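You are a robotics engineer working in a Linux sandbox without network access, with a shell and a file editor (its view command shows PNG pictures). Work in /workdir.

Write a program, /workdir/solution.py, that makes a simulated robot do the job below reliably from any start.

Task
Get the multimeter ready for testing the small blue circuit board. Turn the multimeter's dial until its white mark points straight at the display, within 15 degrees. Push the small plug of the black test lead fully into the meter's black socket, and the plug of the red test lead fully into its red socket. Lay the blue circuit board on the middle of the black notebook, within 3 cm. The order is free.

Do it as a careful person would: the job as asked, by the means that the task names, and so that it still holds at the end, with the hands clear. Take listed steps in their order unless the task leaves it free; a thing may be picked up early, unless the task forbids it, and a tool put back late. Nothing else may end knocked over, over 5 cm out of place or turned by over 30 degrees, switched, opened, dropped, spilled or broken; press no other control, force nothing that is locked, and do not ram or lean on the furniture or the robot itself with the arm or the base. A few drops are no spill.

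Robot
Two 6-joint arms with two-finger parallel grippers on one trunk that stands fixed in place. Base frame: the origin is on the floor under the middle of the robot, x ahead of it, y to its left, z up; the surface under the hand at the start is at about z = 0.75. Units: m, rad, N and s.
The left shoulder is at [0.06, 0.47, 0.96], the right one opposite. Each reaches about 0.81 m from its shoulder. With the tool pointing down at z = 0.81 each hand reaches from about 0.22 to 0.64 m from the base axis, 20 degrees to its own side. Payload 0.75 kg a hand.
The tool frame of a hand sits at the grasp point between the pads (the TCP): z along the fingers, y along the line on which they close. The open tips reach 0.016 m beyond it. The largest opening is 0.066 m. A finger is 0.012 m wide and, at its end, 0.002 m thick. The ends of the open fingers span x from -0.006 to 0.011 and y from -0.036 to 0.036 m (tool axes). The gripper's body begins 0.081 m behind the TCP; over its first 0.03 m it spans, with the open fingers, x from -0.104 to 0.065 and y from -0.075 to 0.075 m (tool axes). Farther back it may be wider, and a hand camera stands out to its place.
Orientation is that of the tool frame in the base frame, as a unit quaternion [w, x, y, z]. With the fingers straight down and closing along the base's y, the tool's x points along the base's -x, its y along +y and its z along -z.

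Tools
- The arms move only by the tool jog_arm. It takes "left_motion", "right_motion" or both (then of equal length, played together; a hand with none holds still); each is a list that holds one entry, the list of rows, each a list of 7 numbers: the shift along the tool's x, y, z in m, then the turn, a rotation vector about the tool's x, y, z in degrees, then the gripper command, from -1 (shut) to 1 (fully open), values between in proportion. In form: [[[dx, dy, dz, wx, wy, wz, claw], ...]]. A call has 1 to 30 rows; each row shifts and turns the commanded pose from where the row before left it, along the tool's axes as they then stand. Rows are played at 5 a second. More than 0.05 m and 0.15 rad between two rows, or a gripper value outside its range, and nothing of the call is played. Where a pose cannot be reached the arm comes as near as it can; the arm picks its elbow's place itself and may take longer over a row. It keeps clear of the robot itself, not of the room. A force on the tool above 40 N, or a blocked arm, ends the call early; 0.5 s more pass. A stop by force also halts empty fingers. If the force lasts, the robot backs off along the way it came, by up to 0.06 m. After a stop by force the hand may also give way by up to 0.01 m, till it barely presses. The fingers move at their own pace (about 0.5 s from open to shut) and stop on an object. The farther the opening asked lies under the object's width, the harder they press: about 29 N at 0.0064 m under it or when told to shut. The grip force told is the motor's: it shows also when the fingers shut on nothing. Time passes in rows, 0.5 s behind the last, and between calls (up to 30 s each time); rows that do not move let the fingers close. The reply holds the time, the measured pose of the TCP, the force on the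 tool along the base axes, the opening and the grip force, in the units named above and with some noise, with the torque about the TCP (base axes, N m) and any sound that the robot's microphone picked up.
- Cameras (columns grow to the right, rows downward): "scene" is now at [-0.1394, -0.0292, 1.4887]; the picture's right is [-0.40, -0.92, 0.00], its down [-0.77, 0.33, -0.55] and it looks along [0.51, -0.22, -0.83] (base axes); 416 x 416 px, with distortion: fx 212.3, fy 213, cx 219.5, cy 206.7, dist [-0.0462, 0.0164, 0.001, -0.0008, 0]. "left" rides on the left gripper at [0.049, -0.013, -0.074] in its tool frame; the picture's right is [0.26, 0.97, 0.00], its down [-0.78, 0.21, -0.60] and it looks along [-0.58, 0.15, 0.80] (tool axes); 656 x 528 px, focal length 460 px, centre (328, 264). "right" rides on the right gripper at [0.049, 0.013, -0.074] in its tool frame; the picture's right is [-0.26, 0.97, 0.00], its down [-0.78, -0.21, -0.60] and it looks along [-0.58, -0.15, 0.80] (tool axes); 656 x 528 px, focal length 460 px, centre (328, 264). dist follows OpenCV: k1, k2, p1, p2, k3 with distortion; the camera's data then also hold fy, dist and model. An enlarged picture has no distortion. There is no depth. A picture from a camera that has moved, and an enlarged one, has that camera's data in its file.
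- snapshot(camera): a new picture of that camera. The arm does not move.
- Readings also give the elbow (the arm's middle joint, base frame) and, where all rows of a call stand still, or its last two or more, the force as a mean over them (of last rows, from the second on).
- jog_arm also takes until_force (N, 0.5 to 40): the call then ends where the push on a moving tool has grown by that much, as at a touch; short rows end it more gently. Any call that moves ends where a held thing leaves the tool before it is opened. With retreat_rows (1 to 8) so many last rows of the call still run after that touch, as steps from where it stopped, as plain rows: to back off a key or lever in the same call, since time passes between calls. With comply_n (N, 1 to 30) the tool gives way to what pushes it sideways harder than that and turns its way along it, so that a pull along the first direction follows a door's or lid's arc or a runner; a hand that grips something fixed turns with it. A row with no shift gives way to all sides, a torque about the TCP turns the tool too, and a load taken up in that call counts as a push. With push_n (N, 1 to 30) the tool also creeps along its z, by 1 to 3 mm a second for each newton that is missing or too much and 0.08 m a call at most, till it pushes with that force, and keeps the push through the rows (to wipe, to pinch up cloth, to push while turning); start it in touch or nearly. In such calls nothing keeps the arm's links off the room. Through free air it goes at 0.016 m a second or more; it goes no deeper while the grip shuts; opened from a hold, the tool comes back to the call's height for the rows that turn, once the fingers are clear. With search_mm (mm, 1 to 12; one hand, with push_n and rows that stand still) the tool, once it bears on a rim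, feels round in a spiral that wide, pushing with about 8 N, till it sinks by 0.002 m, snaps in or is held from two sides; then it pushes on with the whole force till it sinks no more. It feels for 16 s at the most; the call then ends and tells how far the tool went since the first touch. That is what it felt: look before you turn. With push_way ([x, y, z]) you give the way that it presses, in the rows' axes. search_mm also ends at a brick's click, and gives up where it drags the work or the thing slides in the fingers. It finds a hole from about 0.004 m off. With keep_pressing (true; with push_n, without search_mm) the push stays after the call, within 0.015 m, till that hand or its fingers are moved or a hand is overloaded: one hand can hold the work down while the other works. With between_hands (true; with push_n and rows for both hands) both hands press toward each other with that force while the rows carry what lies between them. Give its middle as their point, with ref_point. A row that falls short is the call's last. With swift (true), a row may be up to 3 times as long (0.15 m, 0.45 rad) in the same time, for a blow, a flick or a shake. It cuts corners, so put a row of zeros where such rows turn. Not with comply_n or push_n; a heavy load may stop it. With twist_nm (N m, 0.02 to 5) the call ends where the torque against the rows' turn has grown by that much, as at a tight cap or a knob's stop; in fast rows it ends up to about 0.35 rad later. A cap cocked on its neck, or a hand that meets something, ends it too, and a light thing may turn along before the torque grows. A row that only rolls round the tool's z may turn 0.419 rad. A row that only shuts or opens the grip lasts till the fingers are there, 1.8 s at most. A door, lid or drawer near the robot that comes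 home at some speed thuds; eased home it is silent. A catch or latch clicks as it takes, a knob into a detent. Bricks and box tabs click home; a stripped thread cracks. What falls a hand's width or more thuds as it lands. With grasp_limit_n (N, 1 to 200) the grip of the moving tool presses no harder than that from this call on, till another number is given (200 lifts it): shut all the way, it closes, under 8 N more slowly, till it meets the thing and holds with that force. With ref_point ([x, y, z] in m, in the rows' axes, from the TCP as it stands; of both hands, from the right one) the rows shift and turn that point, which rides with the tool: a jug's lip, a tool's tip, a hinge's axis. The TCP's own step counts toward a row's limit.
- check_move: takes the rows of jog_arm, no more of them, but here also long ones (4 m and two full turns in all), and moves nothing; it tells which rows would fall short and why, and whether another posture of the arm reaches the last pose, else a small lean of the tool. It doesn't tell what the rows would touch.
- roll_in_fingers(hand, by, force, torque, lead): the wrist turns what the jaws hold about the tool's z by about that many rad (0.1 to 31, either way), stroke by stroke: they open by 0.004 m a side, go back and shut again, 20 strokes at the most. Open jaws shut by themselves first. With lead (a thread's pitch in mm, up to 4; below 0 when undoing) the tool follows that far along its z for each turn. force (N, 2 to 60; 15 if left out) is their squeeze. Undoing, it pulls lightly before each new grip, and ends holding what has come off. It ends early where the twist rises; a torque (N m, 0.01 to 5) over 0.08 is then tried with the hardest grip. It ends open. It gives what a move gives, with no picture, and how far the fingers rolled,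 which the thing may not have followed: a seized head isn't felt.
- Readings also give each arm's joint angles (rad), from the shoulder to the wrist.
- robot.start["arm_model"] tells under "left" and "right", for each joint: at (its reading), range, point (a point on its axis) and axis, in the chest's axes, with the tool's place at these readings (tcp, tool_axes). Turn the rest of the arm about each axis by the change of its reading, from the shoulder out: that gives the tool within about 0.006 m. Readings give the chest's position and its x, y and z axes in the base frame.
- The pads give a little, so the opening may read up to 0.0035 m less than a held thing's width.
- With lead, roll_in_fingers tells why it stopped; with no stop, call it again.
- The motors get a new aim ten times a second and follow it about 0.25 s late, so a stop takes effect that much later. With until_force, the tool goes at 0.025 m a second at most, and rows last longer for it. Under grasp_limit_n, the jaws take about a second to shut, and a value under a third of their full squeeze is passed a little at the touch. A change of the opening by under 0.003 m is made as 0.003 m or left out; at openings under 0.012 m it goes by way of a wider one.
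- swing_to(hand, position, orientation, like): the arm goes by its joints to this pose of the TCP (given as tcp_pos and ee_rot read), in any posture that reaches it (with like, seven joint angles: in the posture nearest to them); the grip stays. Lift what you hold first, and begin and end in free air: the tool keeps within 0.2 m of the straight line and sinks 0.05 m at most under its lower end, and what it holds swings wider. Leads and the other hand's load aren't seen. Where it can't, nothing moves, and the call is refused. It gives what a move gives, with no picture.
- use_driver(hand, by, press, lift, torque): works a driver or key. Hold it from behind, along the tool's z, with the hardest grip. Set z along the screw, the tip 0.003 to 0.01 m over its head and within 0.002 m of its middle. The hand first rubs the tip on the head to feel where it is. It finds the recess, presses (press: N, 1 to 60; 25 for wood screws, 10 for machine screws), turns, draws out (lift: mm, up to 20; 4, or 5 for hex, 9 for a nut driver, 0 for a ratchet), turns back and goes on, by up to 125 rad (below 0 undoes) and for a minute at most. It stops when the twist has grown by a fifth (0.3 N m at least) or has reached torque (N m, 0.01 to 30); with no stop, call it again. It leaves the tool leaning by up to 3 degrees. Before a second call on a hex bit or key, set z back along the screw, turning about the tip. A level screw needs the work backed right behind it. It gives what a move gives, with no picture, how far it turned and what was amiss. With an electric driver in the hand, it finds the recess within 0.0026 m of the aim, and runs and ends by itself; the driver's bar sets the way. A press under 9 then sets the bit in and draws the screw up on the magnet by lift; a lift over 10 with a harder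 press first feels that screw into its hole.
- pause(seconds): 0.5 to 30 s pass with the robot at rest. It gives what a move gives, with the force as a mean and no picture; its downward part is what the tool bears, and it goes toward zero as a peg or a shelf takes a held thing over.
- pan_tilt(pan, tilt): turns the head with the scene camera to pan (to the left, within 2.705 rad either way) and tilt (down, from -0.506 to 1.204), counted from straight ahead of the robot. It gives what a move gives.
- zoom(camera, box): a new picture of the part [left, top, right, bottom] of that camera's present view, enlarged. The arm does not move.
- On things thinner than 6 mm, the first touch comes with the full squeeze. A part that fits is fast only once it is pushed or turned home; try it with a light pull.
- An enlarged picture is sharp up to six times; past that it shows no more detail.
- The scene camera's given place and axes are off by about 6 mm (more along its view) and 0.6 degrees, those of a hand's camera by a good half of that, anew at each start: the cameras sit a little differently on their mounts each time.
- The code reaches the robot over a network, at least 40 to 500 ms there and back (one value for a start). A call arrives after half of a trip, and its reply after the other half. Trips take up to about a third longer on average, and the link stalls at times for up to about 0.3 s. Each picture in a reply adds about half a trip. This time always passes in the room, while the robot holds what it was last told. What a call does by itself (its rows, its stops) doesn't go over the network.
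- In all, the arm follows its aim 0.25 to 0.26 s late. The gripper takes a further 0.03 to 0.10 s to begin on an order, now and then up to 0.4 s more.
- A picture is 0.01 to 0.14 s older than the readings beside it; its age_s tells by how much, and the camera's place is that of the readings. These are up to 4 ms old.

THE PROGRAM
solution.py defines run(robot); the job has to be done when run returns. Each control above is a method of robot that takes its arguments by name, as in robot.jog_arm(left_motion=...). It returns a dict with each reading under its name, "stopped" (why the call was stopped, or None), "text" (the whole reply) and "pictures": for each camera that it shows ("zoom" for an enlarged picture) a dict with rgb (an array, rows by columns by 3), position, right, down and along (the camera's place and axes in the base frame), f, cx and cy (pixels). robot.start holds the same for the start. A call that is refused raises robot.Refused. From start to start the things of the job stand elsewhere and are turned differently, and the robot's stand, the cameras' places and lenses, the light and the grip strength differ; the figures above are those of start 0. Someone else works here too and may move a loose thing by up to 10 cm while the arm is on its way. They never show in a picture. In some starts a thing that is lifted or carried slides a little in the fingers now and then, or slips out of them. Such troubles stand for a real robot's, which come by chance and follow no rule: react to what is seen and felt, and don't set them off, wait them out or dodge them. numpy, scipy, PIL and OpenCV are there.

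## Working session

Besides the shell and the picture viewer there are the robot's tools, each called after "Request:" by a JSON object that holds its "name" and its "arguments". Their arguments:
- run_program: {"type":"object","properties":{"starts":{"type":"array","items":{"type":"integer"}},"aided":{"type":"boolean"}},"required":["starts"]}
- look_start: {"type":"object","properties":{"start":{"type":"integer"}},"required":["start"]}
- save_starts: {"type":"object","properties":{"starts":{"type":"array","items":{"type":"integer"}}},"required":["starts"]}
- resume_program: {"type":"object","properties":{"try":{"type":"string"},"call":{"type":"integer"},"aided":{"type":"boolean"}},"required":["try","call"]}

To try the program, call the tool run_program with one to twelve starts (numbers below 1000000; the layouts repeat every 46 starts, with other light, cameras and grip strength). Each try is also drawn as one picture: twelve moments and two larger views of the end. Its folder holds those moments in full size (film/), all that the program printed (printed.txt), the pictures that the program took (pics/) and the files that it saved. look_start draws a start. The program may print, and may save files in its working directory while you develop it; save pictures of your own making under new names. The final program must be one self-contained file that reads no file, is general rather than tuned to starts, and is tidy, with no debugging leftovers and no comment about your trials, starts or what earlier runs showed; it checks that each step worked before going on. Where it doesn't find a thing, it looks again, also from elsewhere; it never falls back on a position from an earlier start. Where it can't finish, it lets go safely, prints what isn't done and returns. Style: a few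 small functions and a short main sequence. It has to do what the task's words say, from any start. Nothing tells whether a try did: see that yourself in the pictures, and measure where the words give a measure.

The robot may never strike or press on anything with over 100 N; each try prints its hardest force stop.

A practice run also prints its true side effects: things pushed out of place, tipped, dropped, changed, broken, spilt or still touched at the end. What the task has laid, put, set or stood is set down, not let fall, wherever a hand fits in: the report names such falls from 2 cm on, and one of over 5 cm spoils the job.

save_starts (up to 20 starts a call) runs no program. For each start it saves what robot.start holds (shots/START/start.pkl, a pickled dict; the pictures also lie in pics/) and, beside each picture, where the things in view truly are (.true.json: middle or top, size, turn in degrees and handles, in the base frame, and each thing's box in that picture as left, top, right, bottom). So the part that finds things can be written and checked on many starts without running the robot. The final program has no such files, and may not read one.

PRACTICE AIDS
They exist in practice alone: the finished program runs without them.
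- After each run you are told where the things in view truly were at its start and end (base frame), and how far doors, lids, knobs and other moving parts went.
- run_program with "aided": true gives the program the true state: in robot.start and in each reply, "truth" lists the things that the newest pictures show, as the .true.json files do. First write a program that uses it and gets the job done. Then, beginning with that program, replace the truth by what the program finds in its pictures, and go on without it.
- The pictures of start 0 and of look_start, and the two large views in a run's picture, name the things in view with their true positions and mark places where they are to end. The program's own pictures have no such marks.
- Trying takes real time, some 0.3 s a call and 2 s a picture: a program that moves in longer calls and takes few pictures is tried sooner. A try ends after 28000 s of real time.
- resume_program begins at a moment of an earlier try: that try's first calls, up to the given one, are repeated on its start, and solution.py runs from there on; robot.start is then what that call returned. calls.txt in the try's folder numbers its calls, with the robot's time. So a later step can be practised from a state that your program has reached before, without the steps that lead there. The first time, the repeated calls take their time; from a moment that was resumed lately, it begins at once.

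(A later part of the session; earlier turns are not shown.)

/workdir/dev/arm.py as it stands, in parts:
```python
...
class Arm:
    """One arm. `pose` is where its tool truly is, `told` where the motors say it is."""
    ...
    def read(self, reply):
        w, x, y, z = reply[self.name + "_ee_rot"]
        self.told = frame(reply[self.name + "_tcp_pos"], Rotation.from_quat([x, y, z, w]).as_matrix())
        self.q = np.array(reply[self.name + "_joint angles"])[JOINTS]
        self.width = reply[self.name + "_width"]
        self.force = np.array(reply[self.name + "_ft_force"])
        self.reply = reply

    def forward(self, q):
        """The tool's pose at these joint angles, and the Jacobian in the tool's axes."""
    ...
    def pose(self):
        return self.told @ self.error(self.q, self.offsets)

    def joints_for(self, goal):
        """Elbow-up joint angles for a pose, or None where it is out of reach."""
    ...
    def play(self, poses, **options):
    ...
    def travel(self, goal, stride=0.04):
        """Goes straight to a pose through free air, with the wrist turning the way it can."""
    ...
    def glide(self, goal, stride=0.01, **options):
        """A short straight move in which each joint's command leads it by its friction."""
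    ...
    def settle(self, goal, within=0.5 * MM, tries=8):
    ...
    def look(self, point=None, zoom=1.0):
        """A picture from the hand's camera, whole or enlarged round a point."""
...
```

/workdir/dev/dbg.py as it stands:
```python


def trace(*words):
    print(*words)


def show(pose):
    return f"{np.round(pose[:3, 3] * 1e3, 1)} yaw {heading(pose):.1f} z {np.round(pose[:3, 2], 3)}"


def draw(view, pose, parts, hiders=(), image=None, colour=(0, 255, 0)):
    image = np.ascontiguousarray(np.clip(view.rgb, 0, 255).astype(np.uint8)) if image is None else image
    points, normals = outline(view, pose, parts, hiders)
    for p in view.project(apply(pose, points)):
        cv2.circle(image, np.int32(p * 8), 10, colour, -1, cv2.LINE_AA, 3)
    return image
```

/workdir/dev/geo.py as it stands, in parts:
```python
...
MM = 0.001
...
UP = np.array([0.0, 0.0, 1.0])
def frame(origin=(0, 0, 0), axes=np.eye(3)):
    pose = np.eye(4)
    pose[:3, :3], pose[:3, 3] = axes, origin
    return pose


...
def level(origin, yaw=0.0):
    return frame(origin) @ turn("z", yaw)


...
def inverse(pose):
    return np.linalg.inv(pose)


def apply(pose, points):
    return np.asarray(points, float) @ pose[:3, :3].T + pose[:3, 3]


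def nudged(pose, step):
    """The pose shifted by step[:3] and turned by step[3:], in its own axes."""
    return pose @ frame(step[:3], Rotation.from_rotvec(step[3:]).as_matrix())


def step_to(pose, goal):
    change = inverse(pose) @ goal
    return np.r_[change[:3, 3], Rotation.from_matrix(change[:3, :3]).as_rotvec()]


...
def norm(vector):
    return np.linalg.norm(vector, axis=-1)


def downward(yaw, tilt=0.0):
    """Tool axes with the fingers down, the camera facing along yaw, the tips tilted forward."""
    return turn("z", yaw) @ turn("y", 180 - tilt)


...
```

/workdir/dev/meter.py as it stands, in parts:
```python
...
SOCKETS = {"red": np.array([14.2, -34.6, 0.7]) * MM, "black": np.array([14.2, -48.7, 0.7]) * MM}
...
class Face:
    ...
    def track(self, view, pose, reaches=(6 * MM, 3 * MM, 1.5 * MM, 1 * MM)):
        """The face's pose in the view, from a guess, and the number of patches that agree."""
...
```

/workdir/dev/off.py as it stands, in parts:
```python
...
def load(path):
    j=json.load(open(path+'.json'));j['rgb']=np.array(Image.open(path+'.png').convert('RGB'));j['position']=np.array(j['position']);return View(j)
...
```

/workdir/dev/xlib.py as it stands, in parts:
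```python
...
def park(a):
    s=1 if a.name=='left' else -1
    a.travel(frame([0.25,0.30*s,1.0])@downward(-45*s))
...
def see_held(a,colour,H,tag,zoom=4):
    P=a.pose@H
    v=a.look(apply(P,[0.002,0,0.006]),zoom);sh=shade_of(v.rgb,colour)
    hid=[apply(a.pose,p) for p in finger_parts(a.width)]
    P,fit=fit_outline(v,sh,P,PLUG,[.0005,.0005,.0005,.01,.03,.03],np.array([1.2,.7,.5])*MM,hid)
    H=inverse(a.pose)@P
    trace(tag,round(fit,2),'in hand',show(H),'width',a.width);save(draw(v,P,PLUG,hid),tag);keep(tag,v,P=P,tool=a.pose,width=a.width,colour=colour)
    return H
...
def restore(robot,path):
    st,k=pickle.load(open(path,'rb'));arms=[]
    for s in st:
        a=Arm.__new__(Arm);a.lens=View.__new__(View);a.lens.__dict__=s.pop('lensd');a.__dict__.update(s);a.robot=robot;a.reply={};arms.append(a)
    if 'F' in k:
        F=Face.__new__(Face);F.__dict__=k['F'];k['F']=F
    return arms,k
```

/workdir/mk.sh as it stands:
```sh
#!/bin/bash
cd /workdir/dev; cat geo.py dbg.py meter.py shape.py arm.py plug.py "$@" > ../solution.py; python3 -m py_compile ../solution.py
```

View /workdir/pics/m.png

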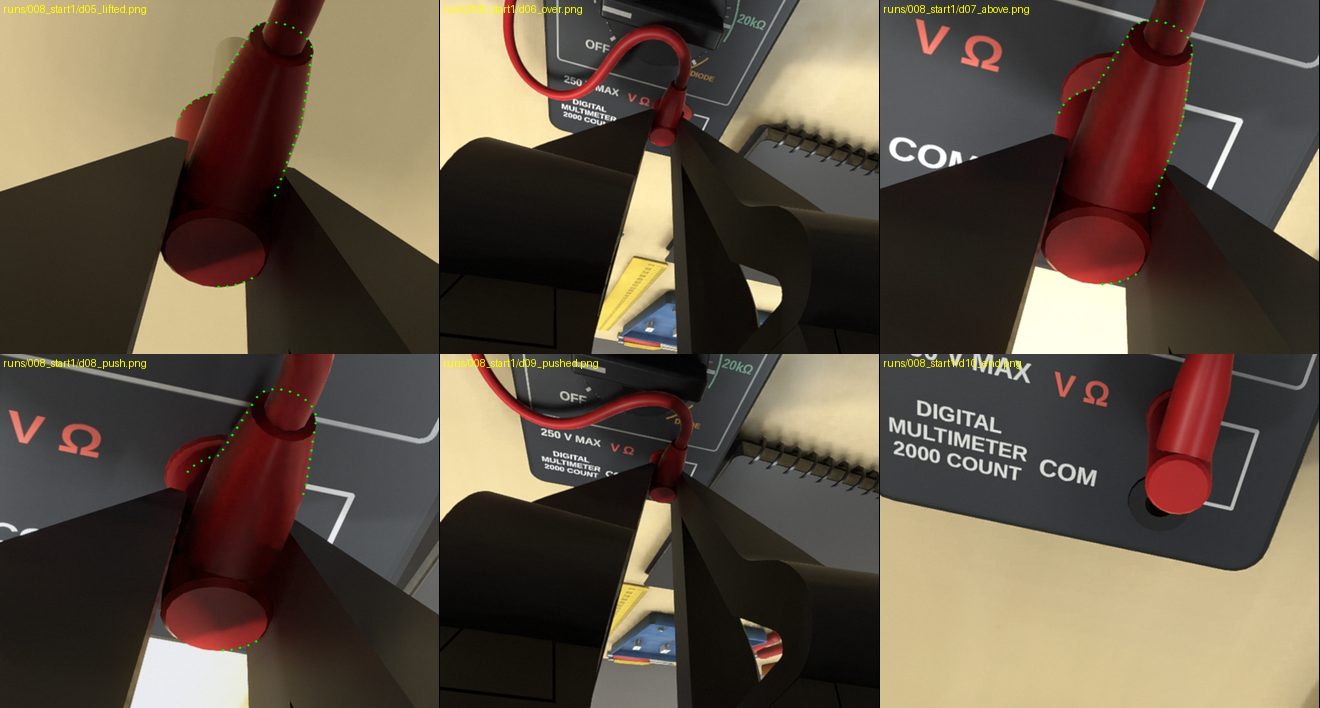

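```bash
cd /workdir; cat >> dev/xlib.py <<'E'
STIFF=np.array([43,265,227,10,37,10.4])
def leads_now(a):
    J=a.forward(a.q)[1];return np.linalg.solve(J,step_to(a.told,a.command))
def torques(a):
    J=a.forward(a.q)[1];R=a.told[:3,:3]
    return -J.T@np.r_[R.T@a.force,R.T@np.array(a.reply[a.name+'_ft_torque'])]
def heard(a): return [l for l in a.reply['text'].split('\n') if l.startswith(('heard','stopped'))]
E
cat > dev/e7.py <<'E'
def run(robot):
    arms,k=restore(robot,'/workdir/runs/008_start1/ck_above.pkl');a=arms[0];T,F,H=k['T'],k['F'],k['H'];colour='red'
    def goal(T,h,yaw=90,x=0,y=0): return T@level(SOCKETS[colour]+[x,y,h],yaw)@inverse(H)
    def status(tag):
        nonlocal T
        T,n=F.track(a.look(),T)
        trace(tag,n,'meter',np.round(T[:3,3]*1e3,1),'plug',np.round((inverse(T@frame(SOCKETS[colour]))@a.pose@H)[:3,3]*1e3,1),a.force,'lead',np.round(leads_now(a)*1e3,1),'tau',np.round(torques(a),2),heard(a))
    status('start')
    a.glide(goal(T,0.015));status('up')
    a.settle(goal(T,0.013),0.7*MM,3);status('up')
    for h in (9,6,3,0):
        a.glide(goal(T,h*MM));status(h)
    base=leads_now(a)
    for f in range(2,32,3):
        J=a.forward(a.q)[1];R=a.told[:3,:3]
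        force=R.T@[0,0,-f];tau=J.T@np.r_[force,np.cross(H[:3,3],force)]
        a.play([nudged(a.told,J@(base+tau/STIFF))]*2);status(f'f {f}')
        if heard(a): break
    a.play([nudged(a.told,a.forward(a.q)[1]@a.leads.mean(0))]);status('relaxed')
    base=leads_now(a)
    for f in range(4,30,3):
        J=a.forward(a.q)[1];R=a.told[:3,:3]
        force=R.T@[0,0,f];tau=J.T@np.r_[force,np.cross(H[:3,3],force)]
        a.play([nudged(a.told,J@(base+tau/STIFF))]*2);status(f'pull {f}')
        if heard(a) or T[2,3]>0.78: break
E
./mk.sh xlib.py e7.py
```

```text
(no output)
```

Request:
{"name": "resume_program", "arguments": {"try": "008_start1", "call": 40, "aided": true}}

```text
start 1: the program crashed; ended at 48 s after 1 calls; force stops 0; side effects: plug red is still touched; picture: runs/009_start1/film.png
truly, at the start (base frame, m): range dial middle [0.417, 0.065, 0.78], turned to 45.0 degrees (shut 0.0, open 270.0); multimeter middle [0.417, 0.069, 0.763], turned 4.0 degrees; test lead plug middle [0.38, -0.029, 0.757], turned -94.0 degrees; salvaged circuit board middle [0.42, -0.127, 0.754], turned -109.0 degrees; notebook middle [0.583, -0.048, 0.756], turned -89.0 degrees; test probe middle [0.341, -0.21, 0.756], turned -90.0 degrees; spare circuit board middle [0.42, -0.19, 0.754], turned -90.0 degrees; test lead middle [0.35, 0.198, 0.752]; test probe middle [0.403, 0.24, 0.755], turned -89.0 degrees; ruler middle [0.476, -0.31, 0.751], turned -90.0 degrees; glass fuse middle [0.542, -0.253, 0.757], turned -98.0 degrees; small battery middle [0.529, 0.188, 0.759], turned -78.0 degrees; case screw middle [0.552, 0.107, 0.756], turned 50.0 degrees; small battery middle [0.511, 0.246, 0.759], turned -87.0 degrees; case screw middle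 [0.566, 0.097, 0.756], turned -50.0 degrees; steel parts dish middle [0.35, -0.43, 0.771], turned -90.0 degrees
truly, at the end (base frame, m): range dial middle [0.417, 0.064, 0.78], turned to 45.0 degrees (shut 0.0, open 270.0); multimeter middle [0.417, 0.068, 0.763], turned 3.0 degrees; test lead plug middle [0.433, 0.037, 0.786], turned -86.0 degrees; salvaged circuit board middle [0.42, -0.127, 0.754], turned -109.0 degrees; notebook middle [0.583, -0.048, 0.756], turned -89.0 degrees; case screw middle [0.552, 0.107, 0.756], turned 50.0 degrees; screw tray middle [0.575, 0.1, 0.756], turned -94.0 degrees; case screw middle [0.594, 0.094, 0.756], turned -10.0 degrees; test lead middle [0.356, 0.203, 0.756]; test probe middle [0.403, 0.24, 0.755], turned -89.0 degrees; spare circuit board middle [0.42, -0.19, 0.754], turned -90.0 degrees; battery tray middle [0.56, 0.22, 0.758], turned -88.0 degrees; test lead middle [0.226, -0.034, 0.684]; test probe middle [0.341, -0.21, 0.756], turned -90.0 degrees; battery cover middle [0.7, 0.09, 0.752], turned -78.0 degrees; steel parts dish middle [0.35, -0.43, 0.771], turned -90.0 degrees
truly, parts that move: range dial turns from 0 (shut) to 270 (open) degrees: 45 at the start, 45 to 45 on the way, 45 at the end
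Traceback (most recent call last):
  File "solution.py", line 620, in run
    status('start')
    ~~~~~~^^^^^^^^^
  File "solution.py", line 619, in status
    trace(tag,n,'meter',np.round(T[:3,3]*1e3,1),'plug',np.round((inverse(T@frame(SOCKETS[colour]))@a.pose@H)[:3,3]*1e3,1),a.force,'lead',np.round(leads_now(a)*1e3,1),'tau',np.round(torques(a),2),heard(a))
                                                                                                                                                                                     ~~~~~~~^^^
  File "solution.py", line 611, in torques
    return -J.T@np.r_[R.T@a.force,R.T@np.array(a.reply[a.name+'_ft_torque'])]
                                               ~~~~~~~^^^^^^^^^^^^^^^^^^^^^
KeyError: 'left_ft_torque'
```

```bash
cd /workdir; sed -i 's/a.robot=robot;a.reply={};/a.robot=robot;a.read(robot.start);/' dev/xlib.py; ./mk.sh xlib.py e7.py
```

```text
(no output)
```

Request:
{"name": "resume_program", "arguments": {"try": "008_start1", "call": 40, "aided": true}}

```text
start 1: the program crashed; ended at 75 s after 33 calls; force stops 0; side effects: meter was pushed out of place; plug red is still touched; picture: runs/010_start1/film.png
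truly, at the start (base frame, m): range dial middle [0.417, 0.065, 0.78], turned to 45.0 degrees (shut 0.0, open 270.0); multimeter middle [0.417, 0.069, 0.763], turned 4.0 degrees; test lead plug middle [0.38, -0.029, 0.757], turned -94.0 degrees; salvaged circuit board middle [0.42, -0.127, 0.754], turned -109.0 degrees; notebook middle [0.583, -0.048, 0.756], turned -89.0 degrees; test probe middle [0.341, -0.21, 0.756], turned -90.0 degrees; spare circuit board middle [0.42, -0.19, 0.754], turned -90.0 degrees; test lead middle [0.35, 0.198, 0.752]; test probe middle [0.403, 0.24, 0.755], turned -89.0 degrees; ruler middle [0.476, -0.31, 0.751], turned -90.0 degrees; glass fuse middle [0.542, -0.253, 0.757], turned -98.0 degrees; small battery middle [0.529, 0.188, 0.759], turned -78.0 degrees; case screw middle [0.552, 0.107, 0.756], turned 50.0 degrees; small battery middle [0.511, 0.246, 0.759], turned -87.0 degrees; case screw middle [0.566, 0.097, 0.756], turned -50.0 degrees; steel parts dish middle [0.35, -0.43, 0.771], turned -90.0 degrees
truly, at the end (base frame, m): range dial middle [0.427, -0.021, 0.84], turned to 45.0 degrees (shut 0.0, open 270.0); multimeter middle [0.426, -0.023, 0.823], turned 10.0 degrees; test lead plug middle [0.446, -0.043, 0.853], turned -78.0 degrees; salvaged circuit board middle [0.42, -0.127, 0.754], turned -109.0 degrees; notebook middle [0.583, -0.048, 0.756], turned -89.0 degrees; spare circuit board middle [0.42, -0.19, 0.754], turned -90.0 degrees; test probe middle [0.341, -0.21, 0.756], turned -90.0 degrees; screw tray middle [0.575, 0.1, 0.756], turned -94.0 degrees; test lead middle [0.362, 0.172, 0.768]; glass fuse middle [0.542, -0.253, 0.757], turned -98.0 degrees; small battery middle [0.529, 0.188, 0.759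], turned -78.0 degrees; blown fuse middle [0.582, -0.254, 0.757], turned -88.0 degrees; test lead middle [0.226, -0.034, 0.684]; ruler middle [0.476, -0.31, 0.751], turned -90.0 degrees; steel parts dish middle [0.35, -0.43, 0.771], turned -90.0 degrees; glass fuse middle [0.622, -0.255, 0.757], turned -78.0 degrees
truly, parts that move: range dial turns from 0 (shut) to 270 (open) degrees: 45 at the start, 45 to 45 on the way, 45 at the end
 0.3 -0.3  2.1] [ 6.  -5.4  8.6] lead [ -3.9  18.7   2.    2.6  -0.6 -11.6] tau [ 0.61  5.76  4.77 -0.13  1.43 -0.03] []
f 2 24 meter [408.5  46.9 776.9] plug [0.3 0.3 1.3] [ 9.5 -9.  10.9] lead [-3.3 24.2 -1.6 -6.2  7.9  0.5] tau [ 0.87  7.93  7.11 -0.29  2.51 -0.06] ['heard: snap']
relaxed 24 meter [408.8  46.5 776.8] plug [-0.   0.5  1.3] [ 12.1 -11.6   2.1] lead [ -1.3 -10.2   1.6   0.7  -2.8  -6.3] tau [ 1.06  3.53  5.6  -0.06  2.94 -0.07] []
pull 4 24 meter [408.7  46.3 777.4] plug [0.2 0.4 0.6] [ 2.7 -2.1 -4.3] lead [  0.8 -17.3  -8.4   1.5  -0.2  -0.7] tau [ 0.33 -2.15 -0.49  0.21  0.27  0.05] []
pull 7 26 meter [408.5  42.3 778.1] plug [0.1 0.4 1. ] [  9.3 -10.7  -5.2] lead [ -1.2 -25.4  -5.9   0.4  -2.2  -1.2] tau [ 0.11 -1.13  2.46  0.03  2.11  0.04] []
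pull 10 0 meter [408.5  42.3 778.1] plug [-0.  -5.7  4.6] [-1.7  1.8 -7.5] lead [ -2.1 -30.9  -6.2   3.7  -6.2  -4.5] tau [-0.2  -5.01 -3.43  0.38 -1.06  0.08] []
pull 13 0 meter [408.5  42.3 778.1] plug [  0.8 -14.8  10.3] [ 4.  -4.6 -7.9] lead [ -0.5 -36.6  -8.7   1.6  -3.4  -1.6] tau [ 0.02 -4.05 -1.02  0.24  0.45  0.05] []
pull 16 0 meter [408.5  42.3 778.1] plug [  1.7 -28.8  20.3] [ 3.2 -3.8 -8.5] lead [ -1.1 -41.6  -8.3  -0.2  -3.5   3. ] tau [-0.03 -4.77 -1.76  0.33  0.08  0.03] []
pull 19 0 meter [408.5  42.3 778.1] plug [  5.8 -49.1  38.9] [ 2.  -1.  -8.4] lead [ -0.1 -48.4   7.5  10.7 -14.   -5. ] tau [ 0.34 -5.25 -2.72  0.66 -0.49  0.15] []
pull 22 0 meter [408.5  42.3 778.1] plug [ 10.  -76.8  68.7] [ 1.6 -1.  -9.1] lead [  1.1 -51.1   9.9   5.4 -17.8  -3.3] tau [ 0.17 -5.96 -3.28  0.83 -0.68  0.16] []
Traceback (most recent call last):
  File "solution.py", line 636, in run
    a.play([nudged(a.told,J@(base+tau/STIFF))]*2);status(f'pull {f}')
    ~~~~~~^^^^^^^^^^^^^^^^^^^^^^^^^^^^^^^^^^^^^^^
  File "solution.py", line 413, in play
    self.read(self.robot.jog_arm(**{self.name + "_motion": [rows[first:first + 30]]}, **options))
              ~~~~~~~~~~~~~~~~~~^^^^^^^^^^^^^^^^^^^^^^^^^^^^^^^^^^^^^^^^^^^^^^^^^^^^^^^^^^^^^^^^
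Refused: row 1 steps farther than a row can; nothing moved
```

```bash
cd /workdir; grep -v settle $(ls -d runs/* | tail -1)/printed.txt | cut -c1-220
```

```text
start 26 meter [408.6  48.1 776.8] plug [0.2 0.4 2.7] [ 14.1 -17.2  -6.1] lead [ -3.9 -33.9   5.5  -0.6  -6.1  -5. ] tau [-0.31 -0.35  4.71 -0.2   3.64  0.07] []
up 28 meter [408.9  48.1 776.6] plug [-1.1  0.4 14.4] [-0.1  0.7 -8.1] lead [  2.3 -33.   -6.4  -2.1   2.   -4.1] tau [ 0.34 -4.29 -2.28  0.14  0.05 -0.09] []
up 27 meter [408.8  48.  776.5] plug [-0.2  0.4 13.1] [-8.4 10.7  4.4] lead [ 2.1 12.9 -7.1  0.5 -7.1  2.4] tau [ 0.18  0.04 -3.28  0.24 -2.92  0.05] []
9 27 meter [408.9  48.4 776.9] plug [-2.9  1.5  6.7] [ 3.1 -1.8  5.3] lead [ 2.2 17.4 -2.  -5.5 -2.6  5.5] tau [ 0.66  3.12  2.29  0.09  0.43 -0.  ] []
6 26 meter [407.9  48.9 777.1] plug [-0.1 -0.3  2.4] [-13.9  16.    2.8] lead [ 0.3 11.3 -5.5 -1.9 -3.3  1.7] tau [-0.15 -1.57 -5.62  0.18 -3.81 -0.02] []
3 26 meter [408.3  47.4 776.6] plug [ 0.5 -0.3  4.9] [ 15.6 -16.9  -5.1] lead [ -4.1 -35.6   9.    2.8  -9.2 -10. ] tau [ 0.63  0.29  5.23 -0.17  3.86 -0.08] []
0 24 meter [408.8  47.3 777. ] plug [ 0.3 -0.3  2.1] [ 6.  -5.4  8.6] lead [ -3.9  18.7   2.    2.6  -0.6 -11.6] tau [ 0.61  5.76  4.77 -0.13  1.43 -0.03] []
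f 2 24 meter [408.5  46.9 776.9] plug [0.3 0.3 1.3] [ 9.5 -9.  10.9] lead [-3.3 24.2 -1.6 -6.2  7.9  0.5] tau [ 0.87  7.93  7.11 -0.29  2.51 -0.06] ['heard: snap']
relaxed 24 meter [408.8  46.5 776.8] plug [-0.   0.5  1.3] [ 12.1 -11.6   2.1] lead [ -1.3 -10.2   1.6   0.7  -2.8  -6.3] tau [ 1.06  3.53  5.6  -0.06  2.94 -0.07] []
pull 4 24 meter [408.7  46.3 777.4] plug [0.2 0.4 0.6] [ 2.7 -2.1 -4.3] lead [  0.8 -17.3  -8.4   1.5  -0.2  -0.7] tau [ 0.33 -2.15 -0.49  0.21  0.27  0.05] []
pull 7 26 meter [408.5  42.3 778.1] plug [0.1 0.4 1. ] [  9.3 -10.7  -5.2] lead [ -1.2 -25.4  -5.9   0.4  -2.2  -1.2] tau [ 0.11 -1.13  2.46  0.03  2.11  0.04] []
pull 10 0 meter [408.5  42.3 778.1] plug [-0.  -5.7  4.6] [-1.7  1.8 -7.5] lead [ -2.1 -30.9  -6.2   3.7  -6.2  -4.5] tau [-0.2  -5.01 -3.43  0.38 -1.06  0.08] []
pull 13 0 meter [408.5  42.3 778.1] plug [  0.8 -14.8  10.3] [ 4.  -4.6 -7.9] lead [ -0.5 -36.6  -8.7   1.6  -3.4  -1.6] tau [ 0.02 -4.05 -1.02  0.24  0.45  0.05] []
pull 16 0 meter [408.5  42.3 778.1] plug [  1.7 -28.8  20.3] [ 3.2 -3.8 -8.5] lead [ -1.1 -41.6  -8.3  -0.2  -3.5   3. ] tau [-0.03 -4.77 -1.76  0.33  0.08  0.03] []
pull 19 0 meter [408.5  42.3 778.1] plug [  5.8 -49.1  38.9] [ 2.  -1.  -8.4] lead [ -0.1 -48.4   7.5  10.7 -14.   -5. ] tau [ 0.34 -5.25 -2.72  0.66 -0.49  0.15] []
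pull 22 0 meter [408.5  42.3 778.1] plug [ 10.  -76.8  68.7] [ 1.6 -1.  -9.1] lead [  1.1 -51.1   9.9   5.4 -17.8  -3.3] tau [ 0.17 -5.96 -3.28  0.83 -0.68  0.16] []
Traceback (most recent call last):
  File "solution.py", line 636, in run
    a.play([nudged(a.told,J@(base+tau/STIFF))]*2);status(f'pull {f}')
    ~~~~~~^^^^^^^^^^^^^^^^^^^^^^^^^^^^^^^^^^^^^^^
  File "solution.py", line 413, in play
    self.read(self.robot.jog_arm(**{self.name + "_motion": [rows[first:first + 30]]}, **options))
              ~~~~~~~~~~~~~~~~~~^^^^^^^^^^^^^^^^^^^^^^^^^^^^^^^^^^^^^^^^^^^^^^^^^^^^^^^^^^^^^^^^
Refused: row 1 steps farther than a row can; nothing moved
```

```bash
cd /workdir; cat > dev/e8.py <<'E'
def run(robot):
    arms=[Arm(robot,'left'),Arm(robot,'right')];a=arms[0]
    for b in arms: park(b)
    a.travel(frame([0.38,0.05,0.85])@downward(-50,20))
    q0=a.joints_for(a.command);base=a.command@inverse(a.forward(q0)[0])
    L=[]
    def go(dq,rows=1,tag=''):
        a.play([base@a.forward(q0+dq)[0]]*rows);L.append((tag,a.reply['clock'],dq.copy(),a.q-q0,a.told,a.command,a.force,a.reply['left_ft_torque']))
    dq=np.zeros(6)
    for k in range(6): go(dq,1,'rest')
    st=np.array([1,4,2,1.5,1.5,1.5])*1e-3
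    for n,s in ((14,1),(24,-1),(20,1)):
        for k in range(n): dq+=s*st;go(dq,1,'stair')
        for k in range(3): go(dq,5,'rest')
    pickle.dump(L,open('log.pkl','wb'))
E
./mk.sh xlib.py e8.py
```

```text
(no output)
```

Request:
{"name": "run_program", "arguments": {"starts": [1], "aided": true}}

```text
start 1: the program ran to its end; ended at 71 s after 76 calls; force stops 0; side effects: none; picture: runs/011_start1/film.png
truly, at the start (base frame, m): range dial middle [0.417, 0.065, 0.78], turned to 45.0 degrees (shut 0.0, open 270.0); multimeter middle [0.417, 0.069, 0.763], turned 4.0 degrees; test lead plug middle [0.38, -0.029, 0.757], turned -94.0 degrees; salvaged circuit board middle [0.42, -0.127, 0.754], turned -109.0 degrees; notebook middle [0.583, -0.048, 0.756], turned -89.0 degrees; test probe middle [0.341, -0.21, 0.756], turned -90.0 degrees; spare circuit board middle [0.42, -0.19, 0.754], turned -90.0 degrees; test lead middle [0.35, 0.198, 0.752]; test probe middle [0.403, 0.24, 0.755], turned -89.0 degrees; ruler middle [0.476, -0.31, 0.751], turned -90.0 degrees; glass fuse middle [0.542, -0.253, 0.757], turned -98.0 degrees; small battery middle [0.529, 0.188, 0.759], turned -78.0 degrees; case screw middle [0.552, 0.107, 0.756], turned 50.0 degrees; small battery middle [0.511, 0.246, 0.759], turned -87.0 degrees; case screw middle [0.566, 0.097, 0.756], turned -50.0 degrees; steel parts dish middle [0.35, -0.43, 0.771], turned -90.0 degrees
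truly, at the end (base frame, m): range dial middle [0.417, 0.065, 0.78], turned to 45.0 degrees (shut 0.0, open 270.0); multimeter middle [0.417, 0.069, 0.763], turned 4.0 degrees; test lead plug middle [0.38, -0.029, 0.757], turned -94.0 degrees; salvaged circuit board middle [0.42, -0.127, 0.754], turned -109.0 degrees; notebook middle [0.583, -0.048, 0.756], turned -89.0 degrees; test lead middle [0.35, 0.198, 0.752]; case screw middle [0.552, 0.107, 0.756], turned 50.0 degrees; test probe middle [0.403, 0.24, 0.755], turned -89.0 degrees; case screw middle [0.566, 0.097, 0.756], turned -50.0 degrees; small battery middle [0.529, 0.188, 0.759], turned -78.0 degrees; screw tray middle [0.575, 0.1, 0.756], turned -94.0 degrees; test lead middle [0.226, -0.034, 0.684]; case screw middle [0.579, 0.106, 0.756], turned 5.0 degrees; case screw middle [0.594, 0.094, 0.756], turned -10.0 degrees; small battery middle [0.511, 0.246, 0.759], turned -87.0 degrees; small battery middle [0.574, 0.189, 0.759], turned -98.0 degrees
truly, parts that move: range dial turns from 0 (shut) to 270 (open) degrees: 45 at the start, 45 to 45 on the way, 45 at the end
```

```bash
cd /workdir; cat > a12.py <<'E'
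exec(''.join(open(f'dev/{n}.py').read() for n in ('geo','off')))
L=pickle.load(open(sorted(glob.glob('runs/*'))[-1]+'/log.pkl','rb'))
for tag,t,dq,q,told,cmd,f,tq in L:
    print(tag[:1],t,np.round(q*1e3).astype(int),np.round((dq-q)*1e3).astype(int),np.round(step_to(L[0][4],told)*1e3,1))
E
python3 a12.py
```

```text
r 6.9 [ -4 -15   9  -2  10   0] [  4  15  -9   2 -10   0] [-0.  0. -0. -0.  0.  0.]
r 7.7 [ -4 -15   9  -2  10   0] [  4  15  -9   2 -10   0] [-0.3 -0.1  0.  -0.   0.   0. ]
r 8.5 [ -4 -13   7  -2  10   0] [  4  13  -7   2 -10   0] [-0.5 -0.2 -0.  -0.   0.   0. ]
r 9.3 [ -4 -13   7  -2  10   0] [  4  13  -7   2 -10   0] [-0.7 -0.4  0.2 -0.8 -1.8  0.1]
r 10.1 [ -4 -13   7  -2   8   0] [ 4 13 -7  2 -8  0] [-0.9 -0.5  0.1 -0.8 -1.8  0.1]
r 10.8 [ -4 -13   6  -2   8   0] [ 4 13 -6  2 -8  0] [-1.  -0.5  0.2 -0.8 -1.8  0.1]
s 11.6 [ -4 -12   6  -2   1   0] [ 5 16 -4  4  1  2] [-2.3 -0.8  0.5  0.3 -8.8 -0. ]
s 12.4 [-2 -8  7  3  1  0] [ 4 16 -3  0  2  3] [-1.1 -1.6  2.7  3.4 -6.2 -2.4]
s 13.2 [ 0 -1  7  1 -1  3] [ 3 13 -1  4  6  2] [ 1.1 -2.   5.9  2.2  1.1 -3.1]
s 13.9 [0 4 7 8 8 3] [ 4 12  1 -2 -2  3] [ 4.2 -2.9  8.3  5.6 14.9 -7.2]
s 14.7 [ 2  8  7 12  8  7] [ 3 12  3 -4  0  1] [  5.1  -4.5   9.7   6.5  18.5 -11.9]
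s 15.5 [ 2  9  9 12  6  8] [ 4 15  3 -3  3  1] [  6.6  -5.1  11.1   8.1  22.1 -12.2]
s 16.3 [ 3 11 16 12  6 12] [ 4 17 -2 -1  5 -1] [ 10.   -5.6  13.    9.5  30.4 -13.3]
s 17.1 [ 5 18 16 10  8 15] [ 3 14  0  2  4 -3] [ 12.1  -6.2  15.9   8.3  37.7 -13.9]
s 17.8 [ 5 20 18 10  8 17] [ 4 16  0  4  6 -3] [ 13.6  -6.6  17.3   7.7  42.3 -16.5]
s 18.6 [ 7 25 18 17 13 19] [ 3 15  2 -2  2 -4] [ 17.   -7.5  19.9  10.2  53.9 -21.5]
s 19.6 [ 7 32 19 17 15 14] [ 4 12  3  0  2  3] [ 19.4  -7.7  23.   10.8  63.1 -16.1]
s 20.4 [ 8 36 19 17 20 19] [ 4 12  5  1 -2 -1] [ 21.9  -8.7  24.4   8.3  72.9 -18.3]
s 21.1 [12 39 19 15 20 24] [ 1 13  7  5  0 -4] [ 23.  -10.   25.9   9.7  76.4 -20.4]
s 21.9 [12 44 21 22 22 24] [ 2 12  7 -1 -1 -3] [ 26.  -10.9  28.4  13.2  85.8 -24.6]
r 23.5 [12 46 23 22 24 24] [ 2 10  5 -1 -3 -3] [ 26.9 -10.7  28.8  12.3  88.4 -24.4]
r 25.1 [12 46 23 22 24 22] [ 2 10  5 -1 -3 -1] [ 27.2 -10.7  29.   13.4  90.3 -22.8]
r 26.6 [12 46 23 22 24 22] [ 2 10  5 -1 -3 -1] [ 27.7 -10.9  29.3  13.4  90.3 -22.8]
s 27.4 [12 46 23 22 26 22] [ 1  6  3 -2 -6 -2] [ 28.  -10.9  29.3  13.9  92.  -24.7]
s 28.2 [12 46 23 22 26 14] [ 0  2  1 -4 -8  4] [ 27.9 -10.9  29.4  13.7  92.8 -15.6]
s 29.0 [12 46 23 22 20 14] [-1 -2 -1 -5 -3  3] [ 26.7 -11.   29.4  13.   86.6 -15.5]
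s 29.8 [12 48 19 22 20 14] [-2 -8  1 -7 -5  1] [ 25.6 -11.1  28.9  14.8  85.7 -15.8]
s 30.5 [12 46 19 13 19 17] [ -3 -10  -1   1  -5  -3] [ 24.9  -9.8  29.    9.2  81.9 -12.1]
s 31.3 [12 46 18 13 17 17] [ -4 -14  -2  -1  -5  -5] [ 24.2  -9.9  28.8   8.3  80.1 -11.9]
s 32.1 [10 46 16 13 17 15] [ -3 -18  -2  -2  -6  -4] [ 23.2  -9.   28.5   8.5  75.7 -12. ]
s 32.9 [10 46 16  5 17 15] [ -4 -22  -4   4  -8  -6] [22.6 -7.9 28.4  2.7 74.4 -3.7]
s 33.7 [ 8 46 14  5 13 14] [ -3 -26  -4   3  -5  -6] [21.6 -7.  28.   3.6 71.8 -3.9]
s 34.4 [ 7 44 12  5 13 12] [ -3 -28  -4   1  -7  -6] [19.9 -6.2 27.   2.6 65.5 -5.6]
s 35.2 [ 7 42  6  5 15 12] [ -4 -30   0   0 -10  -7] [16.3 -6.2 25.2  1.9 59.2 -5.4]
s 36.2 [ 7 37  6 -2  8 12] [ -5 -29  -2   5  -5  -9] [13.1 -5.4 22.4 -0.7 47.2 -1.4]
s 37.0 [ 5 36  4  1  6  8] [ -4 -32  -2   1  -4  -6] [12.3 -5.3 21.7  2.  43.8 -1.9]
s 37.8 [ 3 34 -1  1  8  7] [ -3 -34   1  -1  -8  -7] [ 8.8 -4.6 19.7  2.4 34.7 -1.1]
s 38.5 [ 2 30 -5  1  8  5] [ -3 -34   3  -2  -9  -6] [ 6.6 -3.7 17.5  1.9 28.2 -0.2]
s 39.3 [ 2 22 -5 -8  5  5] [ -4 -30   1   5  -8  -8] [ 3.4 -2.7 13.9 -4.1 18.2  5.4]
s 40.1 [ 2 18 -5 -8  3  5] [ -5 -30  -1   4  -7  -9] [ 1.5 -2.8 12.5 -2.1 12.7  5.9]
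s 40.9 [ 0 16 -7 -8  3  1] [ -4 -32  -1   2  -9  -7] [ 0.2 -1.8 11.  -2.8  6.5  6. ]
s 41.6 [ -2  11 -10  -8   3  -2] [ -3 -31   0   1 -10  -5] [-2.5 -0.9  8.  -3.7 -2.   9.7]
s 42.4 [ -4   6 -10  -8   1  -2] [ -2 -30  -2  -1 -10  -7] [-4.3 -0.6  6.  -1.8 -7.2  9.4]
s 43.2 [ -4  -1 -10 -13  -4  -2] [ -3 -27  -4   3  -6  -8] [ -7.5   0.3   2.3  -5.2 -21.   13.5]
s 44.0 [ -4  -5 -12 -13  -6  -6] [ -4 -27  -4   1  -6  -6] [ -9.4   0.8   0.3  -8.  -26.5  12.2]
s 44.9 [ -5 -10 -12 -13  -6  -7] [ -4 -26  -6   0  -7  -6] [-10.8   1.8  -1.9  -7.4 -31.1  14.8]
s 45.6 [ -7 -13 -14 -20  -8  -9] [ -3 -27  -6   5  -7  -6] [-12.7   2.9  -3.6 -12.5 -39.5  21. ]
r 47.2 [ -7 -13 -14 -20  -8  -9] [ -3 -27  -6   5  -7  -6] [-13.4   3.1  -4.2 -12.8 -39.7  19.3]
r 48.8 [ -7 -15 -15 -20  -8  -9] [ -3 -25  -5   5  -7  -6] [-14.    3.2  -4.8 -11.8 -42.3  19.1]
r 50.4 [ -7 -15 -15 -13  -9 -14] [ -3 -25  -5  -2  -6  -1] [-14.7   2.4  -5.3  -6.1 -44.6  19.9]
s 51.2 [ -7 -17 -15 -13 -13 -14] [ -2 -19  -3   0   0   1] [-15.6   2.5  -5.8  -6.2 -49.5  19. ]
s 52.0 [ -7 -17 -15 -13 -11 -14] [ -1 -15  -1   1  -1   2] [-15.2   2.6  -5.9  -6.8 -46.8  20.9]
s 52.7 [ -7 -17 -15 -11  -9  -9] [  0 -11   1   1  -1  -1] [-14.9   2.4  -6.   -5.4 -45.6  13.4]
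s 53.5 [ -7 -17 -14 -11  -9  -7] [ 1 -7  2  2  0 -2] [-13.9   2.3  -5.5  -6.7 -43.1  11.8]
s 54.3 [ -7 -17 -14  -8  -6  -7] [ 2 -3  4  1 -1  0] [-13.2   1.9  -5.7  -3.7 -40.2   8.6]
s 55.1 [ -7 -17  -5  -6  -9  -7] [ 3  1 -3  0  3  1] [-10.1   1.3  -3.9  -3.2 -33.7   7.6]
s 55.9 [ -7 -17  -3  -1  -8  -7] [ 4  5 -3 -3  4  3] [ -9.8   1.1  -3.9  -1.3 -32.7   2.8]
s 56.7 [ -4 -17  -3  -4  -2  -2] [ 2  9 -1  1 -1 -1] [ -8.4  -0.5  -3.8  -1.1 -28.2   4.6]
s 57.5 [ -4 -17  -3  -1  -2   1] [ 3 13  1  0  1 -2] [ -8.3  -1.3  -3.6   3.4 -26.2  -0.7]
s 58.2 [ -4 -15  -3  -1  -2   1] [ 4 15  3  1  2 -1] [ -7.3  -1.3  -2.2   2.2 -23.3  -1.4]
s 59.0 [ -2 -12   2  -2  -2   5] [ 3 16  0  4  4 -3] [ -4.8  -1.7  -0.1   0.3 -18.1  -1.1]
s 59.8 [ 0 -5  2  3  1  5] [ 2 13  2  0  2 -2] [-1.7 -2.8  3.3  5.5 -5.1 -5.5]
s 60.6 [ 0 -1  2  3  1  7] [ 3 13  4  2  4 -2] [-0.5 -3.   5.1  4.6 -2.5 -5.3]
s 61.4 [ 2  2  6  1  1 10] [ 2 14  2  5  5 -4] [ 1.4 -3.8  6.7  1.6  5.7 -5.7]
s 62.1 [ 2  8  6  6  6 10] [ 3 12  4  2  2 -2] [  4.9  -4.5   9.6   5.6  16.8 -11.8]
s 62.9 [ 2 11  7  8  6 12] [ 4 13  5  1  3 -3] [  6.5  -4.5  11.5   6.7  23.1 -10.1]
s 63.7 [ 5 15 11  6  6 17] [ 2 13  3  5  5 -6] [  8.6  -5.6  13.5   6.1  27.7 -12.7]
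s 64.5 [ 7 18 14  5  6 21] [ 1 14  2  7  6 -9] [ 11.4  -6.1  15.8   5.4  36.6 -15.3]
s 65.2 [ 7 27 14 15 13 10] [ 2  9  4 -1  1  4] [ 15.   -7.5  19.2  10.3  50.4 -10.6]
s 66.0 [ 7 32 14 15 15 12] [3 8 6 0 0 3] [ 17.   -7.9  21.4   8.8  57.6 -13. ]
r 67.6 [ 8 32 14 15 17 12] [ 2  8  6  0 -2  3] [ 17.4  -7.9  21.8   9.9  59.5 -11.4]
r 69.2 [ 8 32 14 15 17 12] [ 2  8  6  0 -2  3] [ 17.9  -7.9  22.4   8.2  60.3 -11.1]
r 70.7 [ 8 32 14 15 17 12] [ 2  8  6  0 -2  3] [ 18.3  -8.   22.8   8.2  60.3 -11.1]
```

```bash
cd /workdir; cat >> dev/xlib.py <<'E'
LEADS=np.array([[-3.3,-31,-5,-1,-6,-6],[3.3,13,4,1,2,-1]])*1e-3
def creep(a,point,target,stride=0.006):
    J=a.forward(a.q)[1]
    Jp=J[:3]+np.cross(J[3:].T,point).T
    miss=apply(inverse(a.pose),target)-point
    change=np.r_[np.linalg.solve(Jp[:,:3],miss),0,0,0]
    lead=leads_now(a);old=lead.copy()
    moving=abs(change)>0.0005;side=(change>0).astype(int)
    for j in range(3):
        if moving[j]:
            e=a.leads[side[j],j]
            lead[j]=max(lead[j],e) if side[j] else min(lead[j],e)
    n=int(norm(miss)/stride)+1
    q0=a.q.copy();c=a.command
    a.play([nudged(c,J@(lead-old+change*k/n)) for k in range(0,n+1)])
    after=apply(inverse(a.pose),target)-point
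    trace('  creep',np.round(miss*1e3,1),'->',np.round(after*1e3,1),'change',np.round(change[:3]*1e3,1),'did',np.round((a.q-q0)*1e3).astype(int),'lead',np.round(leads_now(a)*1e3,1))
    return norm(after)
def press(a,point,force,base):
    J=a.forward(a.q)[1];f=a.pose[:3,:3].T@force
    a.play([nudged(a.told,J@(base+J.T@np.r_[f,np.cross(point,f)]/STIFF))]*2)
E
cat > dev/e9.py <<'E'
def run(robot):
    arms,k=restore(robot,'/workdir/runs/008_start1/ck_above.pkl');a=arms[0];T,F,H=k['T'],k['F'],k['H'];colour='red'
    a.leads=LEADS.copy()
    def spot(x,y,h): return apply(T,SOCKETS[colour]+np.array([x,y,h])*MM)
    def status(tag):
        nonlocal T
        T,n=F.track(a.look(),T)
        trace(tag,n,'meter',np.round(T[:3,3]*1e3,1),'plug',np.round((inverse(T@frame(SOCKETS[colour]))@a.pose@H)[:3,3]*1e3,1),a.force,heard(a))
    def go(x,y,h,tries=3):
        for _ in range(tries):
            if creep(a,H[:3,3],spot(x,y,h))<0.6*MM: break
        status(f'at {x} {y} {h}')
    status('start')
    for h in (3,5,7):
        go(0,0,h);go(3,0,h,2);go(0,0,h,2)
    for off in (5,4,3,2,1):
        go(off,0,12);go(off,0,5,2);go(off,0,1,1)
        base=leads_now(a)
        for f in (4,8,14):
            press(a,H[:3,3],-f*UP,base);status(f'   f {f}')
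            if heard(a): return
        a.play([nudged(a.told,a.forward(a.q)[1]@a.leads.mean(0))])
        H=see_held(a,colour,H,'after')
E
./mk.sh xlib.py e9.py
```

```text
(no output)
```

Request:
{"name": "resume_program", "arguments": {"try": "008_start1", "call": 40, "aided": true}}

```text
start 1: the program ran to its end; ended at 151 s after 112 calls; force stops 0; side effects: plug red is still touched; picture: runs/012_start1/film.png
truly, at the start (base frame, m): range dial middle [0.417, 0.065, 0.78], turned to 45.0 degrees (shut 0.0, open 270.0); multimeter middle [0.417, 0.069, 0.763], turned 4.0 degrees; test lead plug middle [0.38, -0.029, 0.757], turned -94.0 degrees; salvaged circuit board middle [0.42, -0.127, 0.754], turned -109.0 degrees; notebook middle [0.583, -0.048, 0.756], turned -89.0 degrees; test probe middle [0.341, -0.21, 0.756], turned -90.0 degrees; spare circuit board middle [0.42, -0.19, 0.754], turned -90.0 degrees; test lead middle [0.35, 0.198, 0.752]; test probe middle [0.403, 0.24, 0.755], turned -89.0 degrees; ruler middle [0.476, -0.31, 0.751], turned -90.0 degrees; glass fuse middle [0.542, -0.253, 0.757], turned -98.0 degrees; small battery middle [0.529, 0.188, 0.759], turned -78.0 degrees; case screw middle [0.552, 0.107, 0.756], turned 50.0 degrees; small battery middle [0.511, 0.246, 0.759], turned -87.0 degrees; case screw middle [0.566, 0.097, 0.756], turned -50.0 degrees; steel parts dish middle [0.35, -0.43, 0.771], turned -90.0 degrees
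truly, at the end (base frame, m): range dial middle [0.426, 0.063, 0.78], turned to 45.0 degrees (shut 0.0, open 270.0); multimeter middle [0.426, 0.067, 0.763], turned 5.0 degrees; test lead plug middle [0.443, 0.036, 0.784], turned -90.0 degrees; salvaged circuit board middle [0.42, -0.127, 0.754], turned -109.0 degrees; notebook middle [0.583, -0.048, 0.756], turned -89.0 degrees; case screw middle [0.552, 0.107, 0.756], turned 50.0 degrees; screw tray middle [0.575, 0.1, 0.756], turned -94.0 degrees; case screw middle [0.579, 0.106, 0.756], turned 5.0 degrees; case screw middle [0.594, 0.094, 0.756], turned -10.0 degrees; test lead middle [0.357, 0.205, 0.756]; spare circuit board middle [0.42, -0.19, 0.754], turned -90.0 degrees; battery tray middle [0.56, 0.22, 0.758], turned -88.0 degrees; test probe middle [0.403, 0.24, 0.755], turned -89.0 degrees; test lead middle [0.226, -0.034, 0.684]; test probe middle [0.341, -0.21, 0.756], turned -90.0 degrees; battery cover middle [0.7, 0.09, 0.752], turned -78.0 degrees
truly, parts that move: range dial turns from 0 (shut) to 270 (open) degrees: 45 at the start, 45 to 45 on the way, 45 at the end
.8  13.8] did [ -3 -14  21   2   0   0] lead [ -2.1 -35.    6.8  -4.3  -4.4   4.8]
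  creep [-1.4  0.3  0.9] -> [-0.6 -1.2 -1.4] change [ 1.4  4.9 -6.9] did [ 0  7 -7 -2 -5  0] lead [  4.6  13.4 -10.5  -4.5   2.7   5.2]
at 2 0 12 24 meter [413.7  48.6 776.7] plug [ 3.2  0.3 10.9] [-14.4  16.5   2.1] []
  creep [ 1.  -1.3  5.8] -> [0.7 0.6 0.5] change [ 1.2 13.1 -5.2] did [  3  15 -12   0   7   4] lead [ 2.7 12.1 -5.4 -4.2 -2.9  2. ]
  creep [0.7 0.6 0.5] -> [ 0.3  0.6 -1.1] change [-1.4  1.2 -0.5] did [ 0  4 -2  0  0  0] lead [-4.7 10.2 -3.7 -4.4 -3.2  2.1]
at 2 0 5 22 meter [413.7  48.7 776.9] plug [ 1.4 -0.5  3.8] [-13.   13.3   3.1] []
  creep [1.2 0.5 2.6] -> [ 0.3 -0.8  0.4] change [-1.7  6.4 -3.1] did [-3  7 -5  0  0 -2] lead [-4.1 11.3 -0.5 -4.8 -4.8  4.6]
at 2 0 1 22 meter [413.9  48.8 777. ] plug [ 2.6 -0.4  1.4] [-16.   16.1   4.4] []
   f 4 22 meter [414.1  48.8 777.2] plug [ 2.7 -0.4  1.3] [-13.6  10.8   7.9] []
   f 8 22 meter [414.4  49.2 777.1] plug [ 2.5 -0.4  1.4] [-5.2  0.5 13.4] []
   f 14 19 meter [414.6  49.8 777.2] plug [3.3 0.4 0.8] [-2.1 -5.2 17.9] []
after 0.74 in hand [ 4.3 -0.2 19.1] yaw -0.9 z [-0.231  0.011 -0.973] width 0.0078
  creep [ -2.4  -2.2 -10.9] -> [ 0.7 -0.1 -2.5] change [  4.4 -30.2  21. ] did [  4 -23  14   0   2  -4] lead [  4.3 -37.8   9.2  -1.7   0.1   0.9]
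  creep [ 0.7 -0.1 -2.5] -> [ 0.2 -0.8  0.7] change [-1.  -8.   7.3] did [-4 -7  2  1  4 -5] lead [ -2.1 -39.1  14.   -1.6  -4.2   2.8]
  creep [ 0.2 -0.8  0.7] -> [-0.1  0.1  0.9] change [0.8 0.5 1.5] did [ 2 -4  5  0  0  2] lead [  3.5 -34.8   8.3  -1.7  -0.9   2.5]
at 1 0 12 23 meter [414.7  49.2 776.7] plug [ 0.9  0.9 13.2] [ 17.  -17.   -6.3] []
  creep [ 1.  -0.   8.2] -> [-1.5  1.  -1.3] change [ -0.3  21.3 -13.1] did [  0  23 -11   0   0   0] lead [  2.8  15.  -13.7  -2.6   0.2   3. ]
  creep [-1.5  1.  -1.3] -> [ 0.2 -0.2 -0.8] change [ 0.2 -0.3 -4.6] did [ 0  4 -8  0  0  0] lead [  2.5  13.2 -12.7  -2.2   2.1   2.3]
at 1 0 5 23 meter [415.4  47.7 777.2] plug [0.6 1.2 3.9] [-15.4  17.7   2.2] []
  creep [-0.4  0.5  3.1] -> [ 0.8 -0.9  1.8] change [ 0.3  9.9 -8.9] did [  2   8 -13   0   3   1] lead [ 2.7 13.5 -6.4 -2.  -3.5  1.7]
at 1 0 1 22 meter [416.5  45.9 776.9] plug [0.8 1.4 3.1] [-15.   18.4   2.4] []
   f 4 22 meter [416.8  45.8 776.9] plug [0.6 1.5 3.1] [-13.8  15.8   6.6] []
   f 8 22 meter [416.8  45.8 777. ] plug [0.6 1.4 2.8] [-13.3  12.5  10.3] []
   f 14 22 meter [417.4  46.4 777.1] plug [0.4 1.8 1.8] [-13.8  10.4  15.6] ['heard: snap']
```

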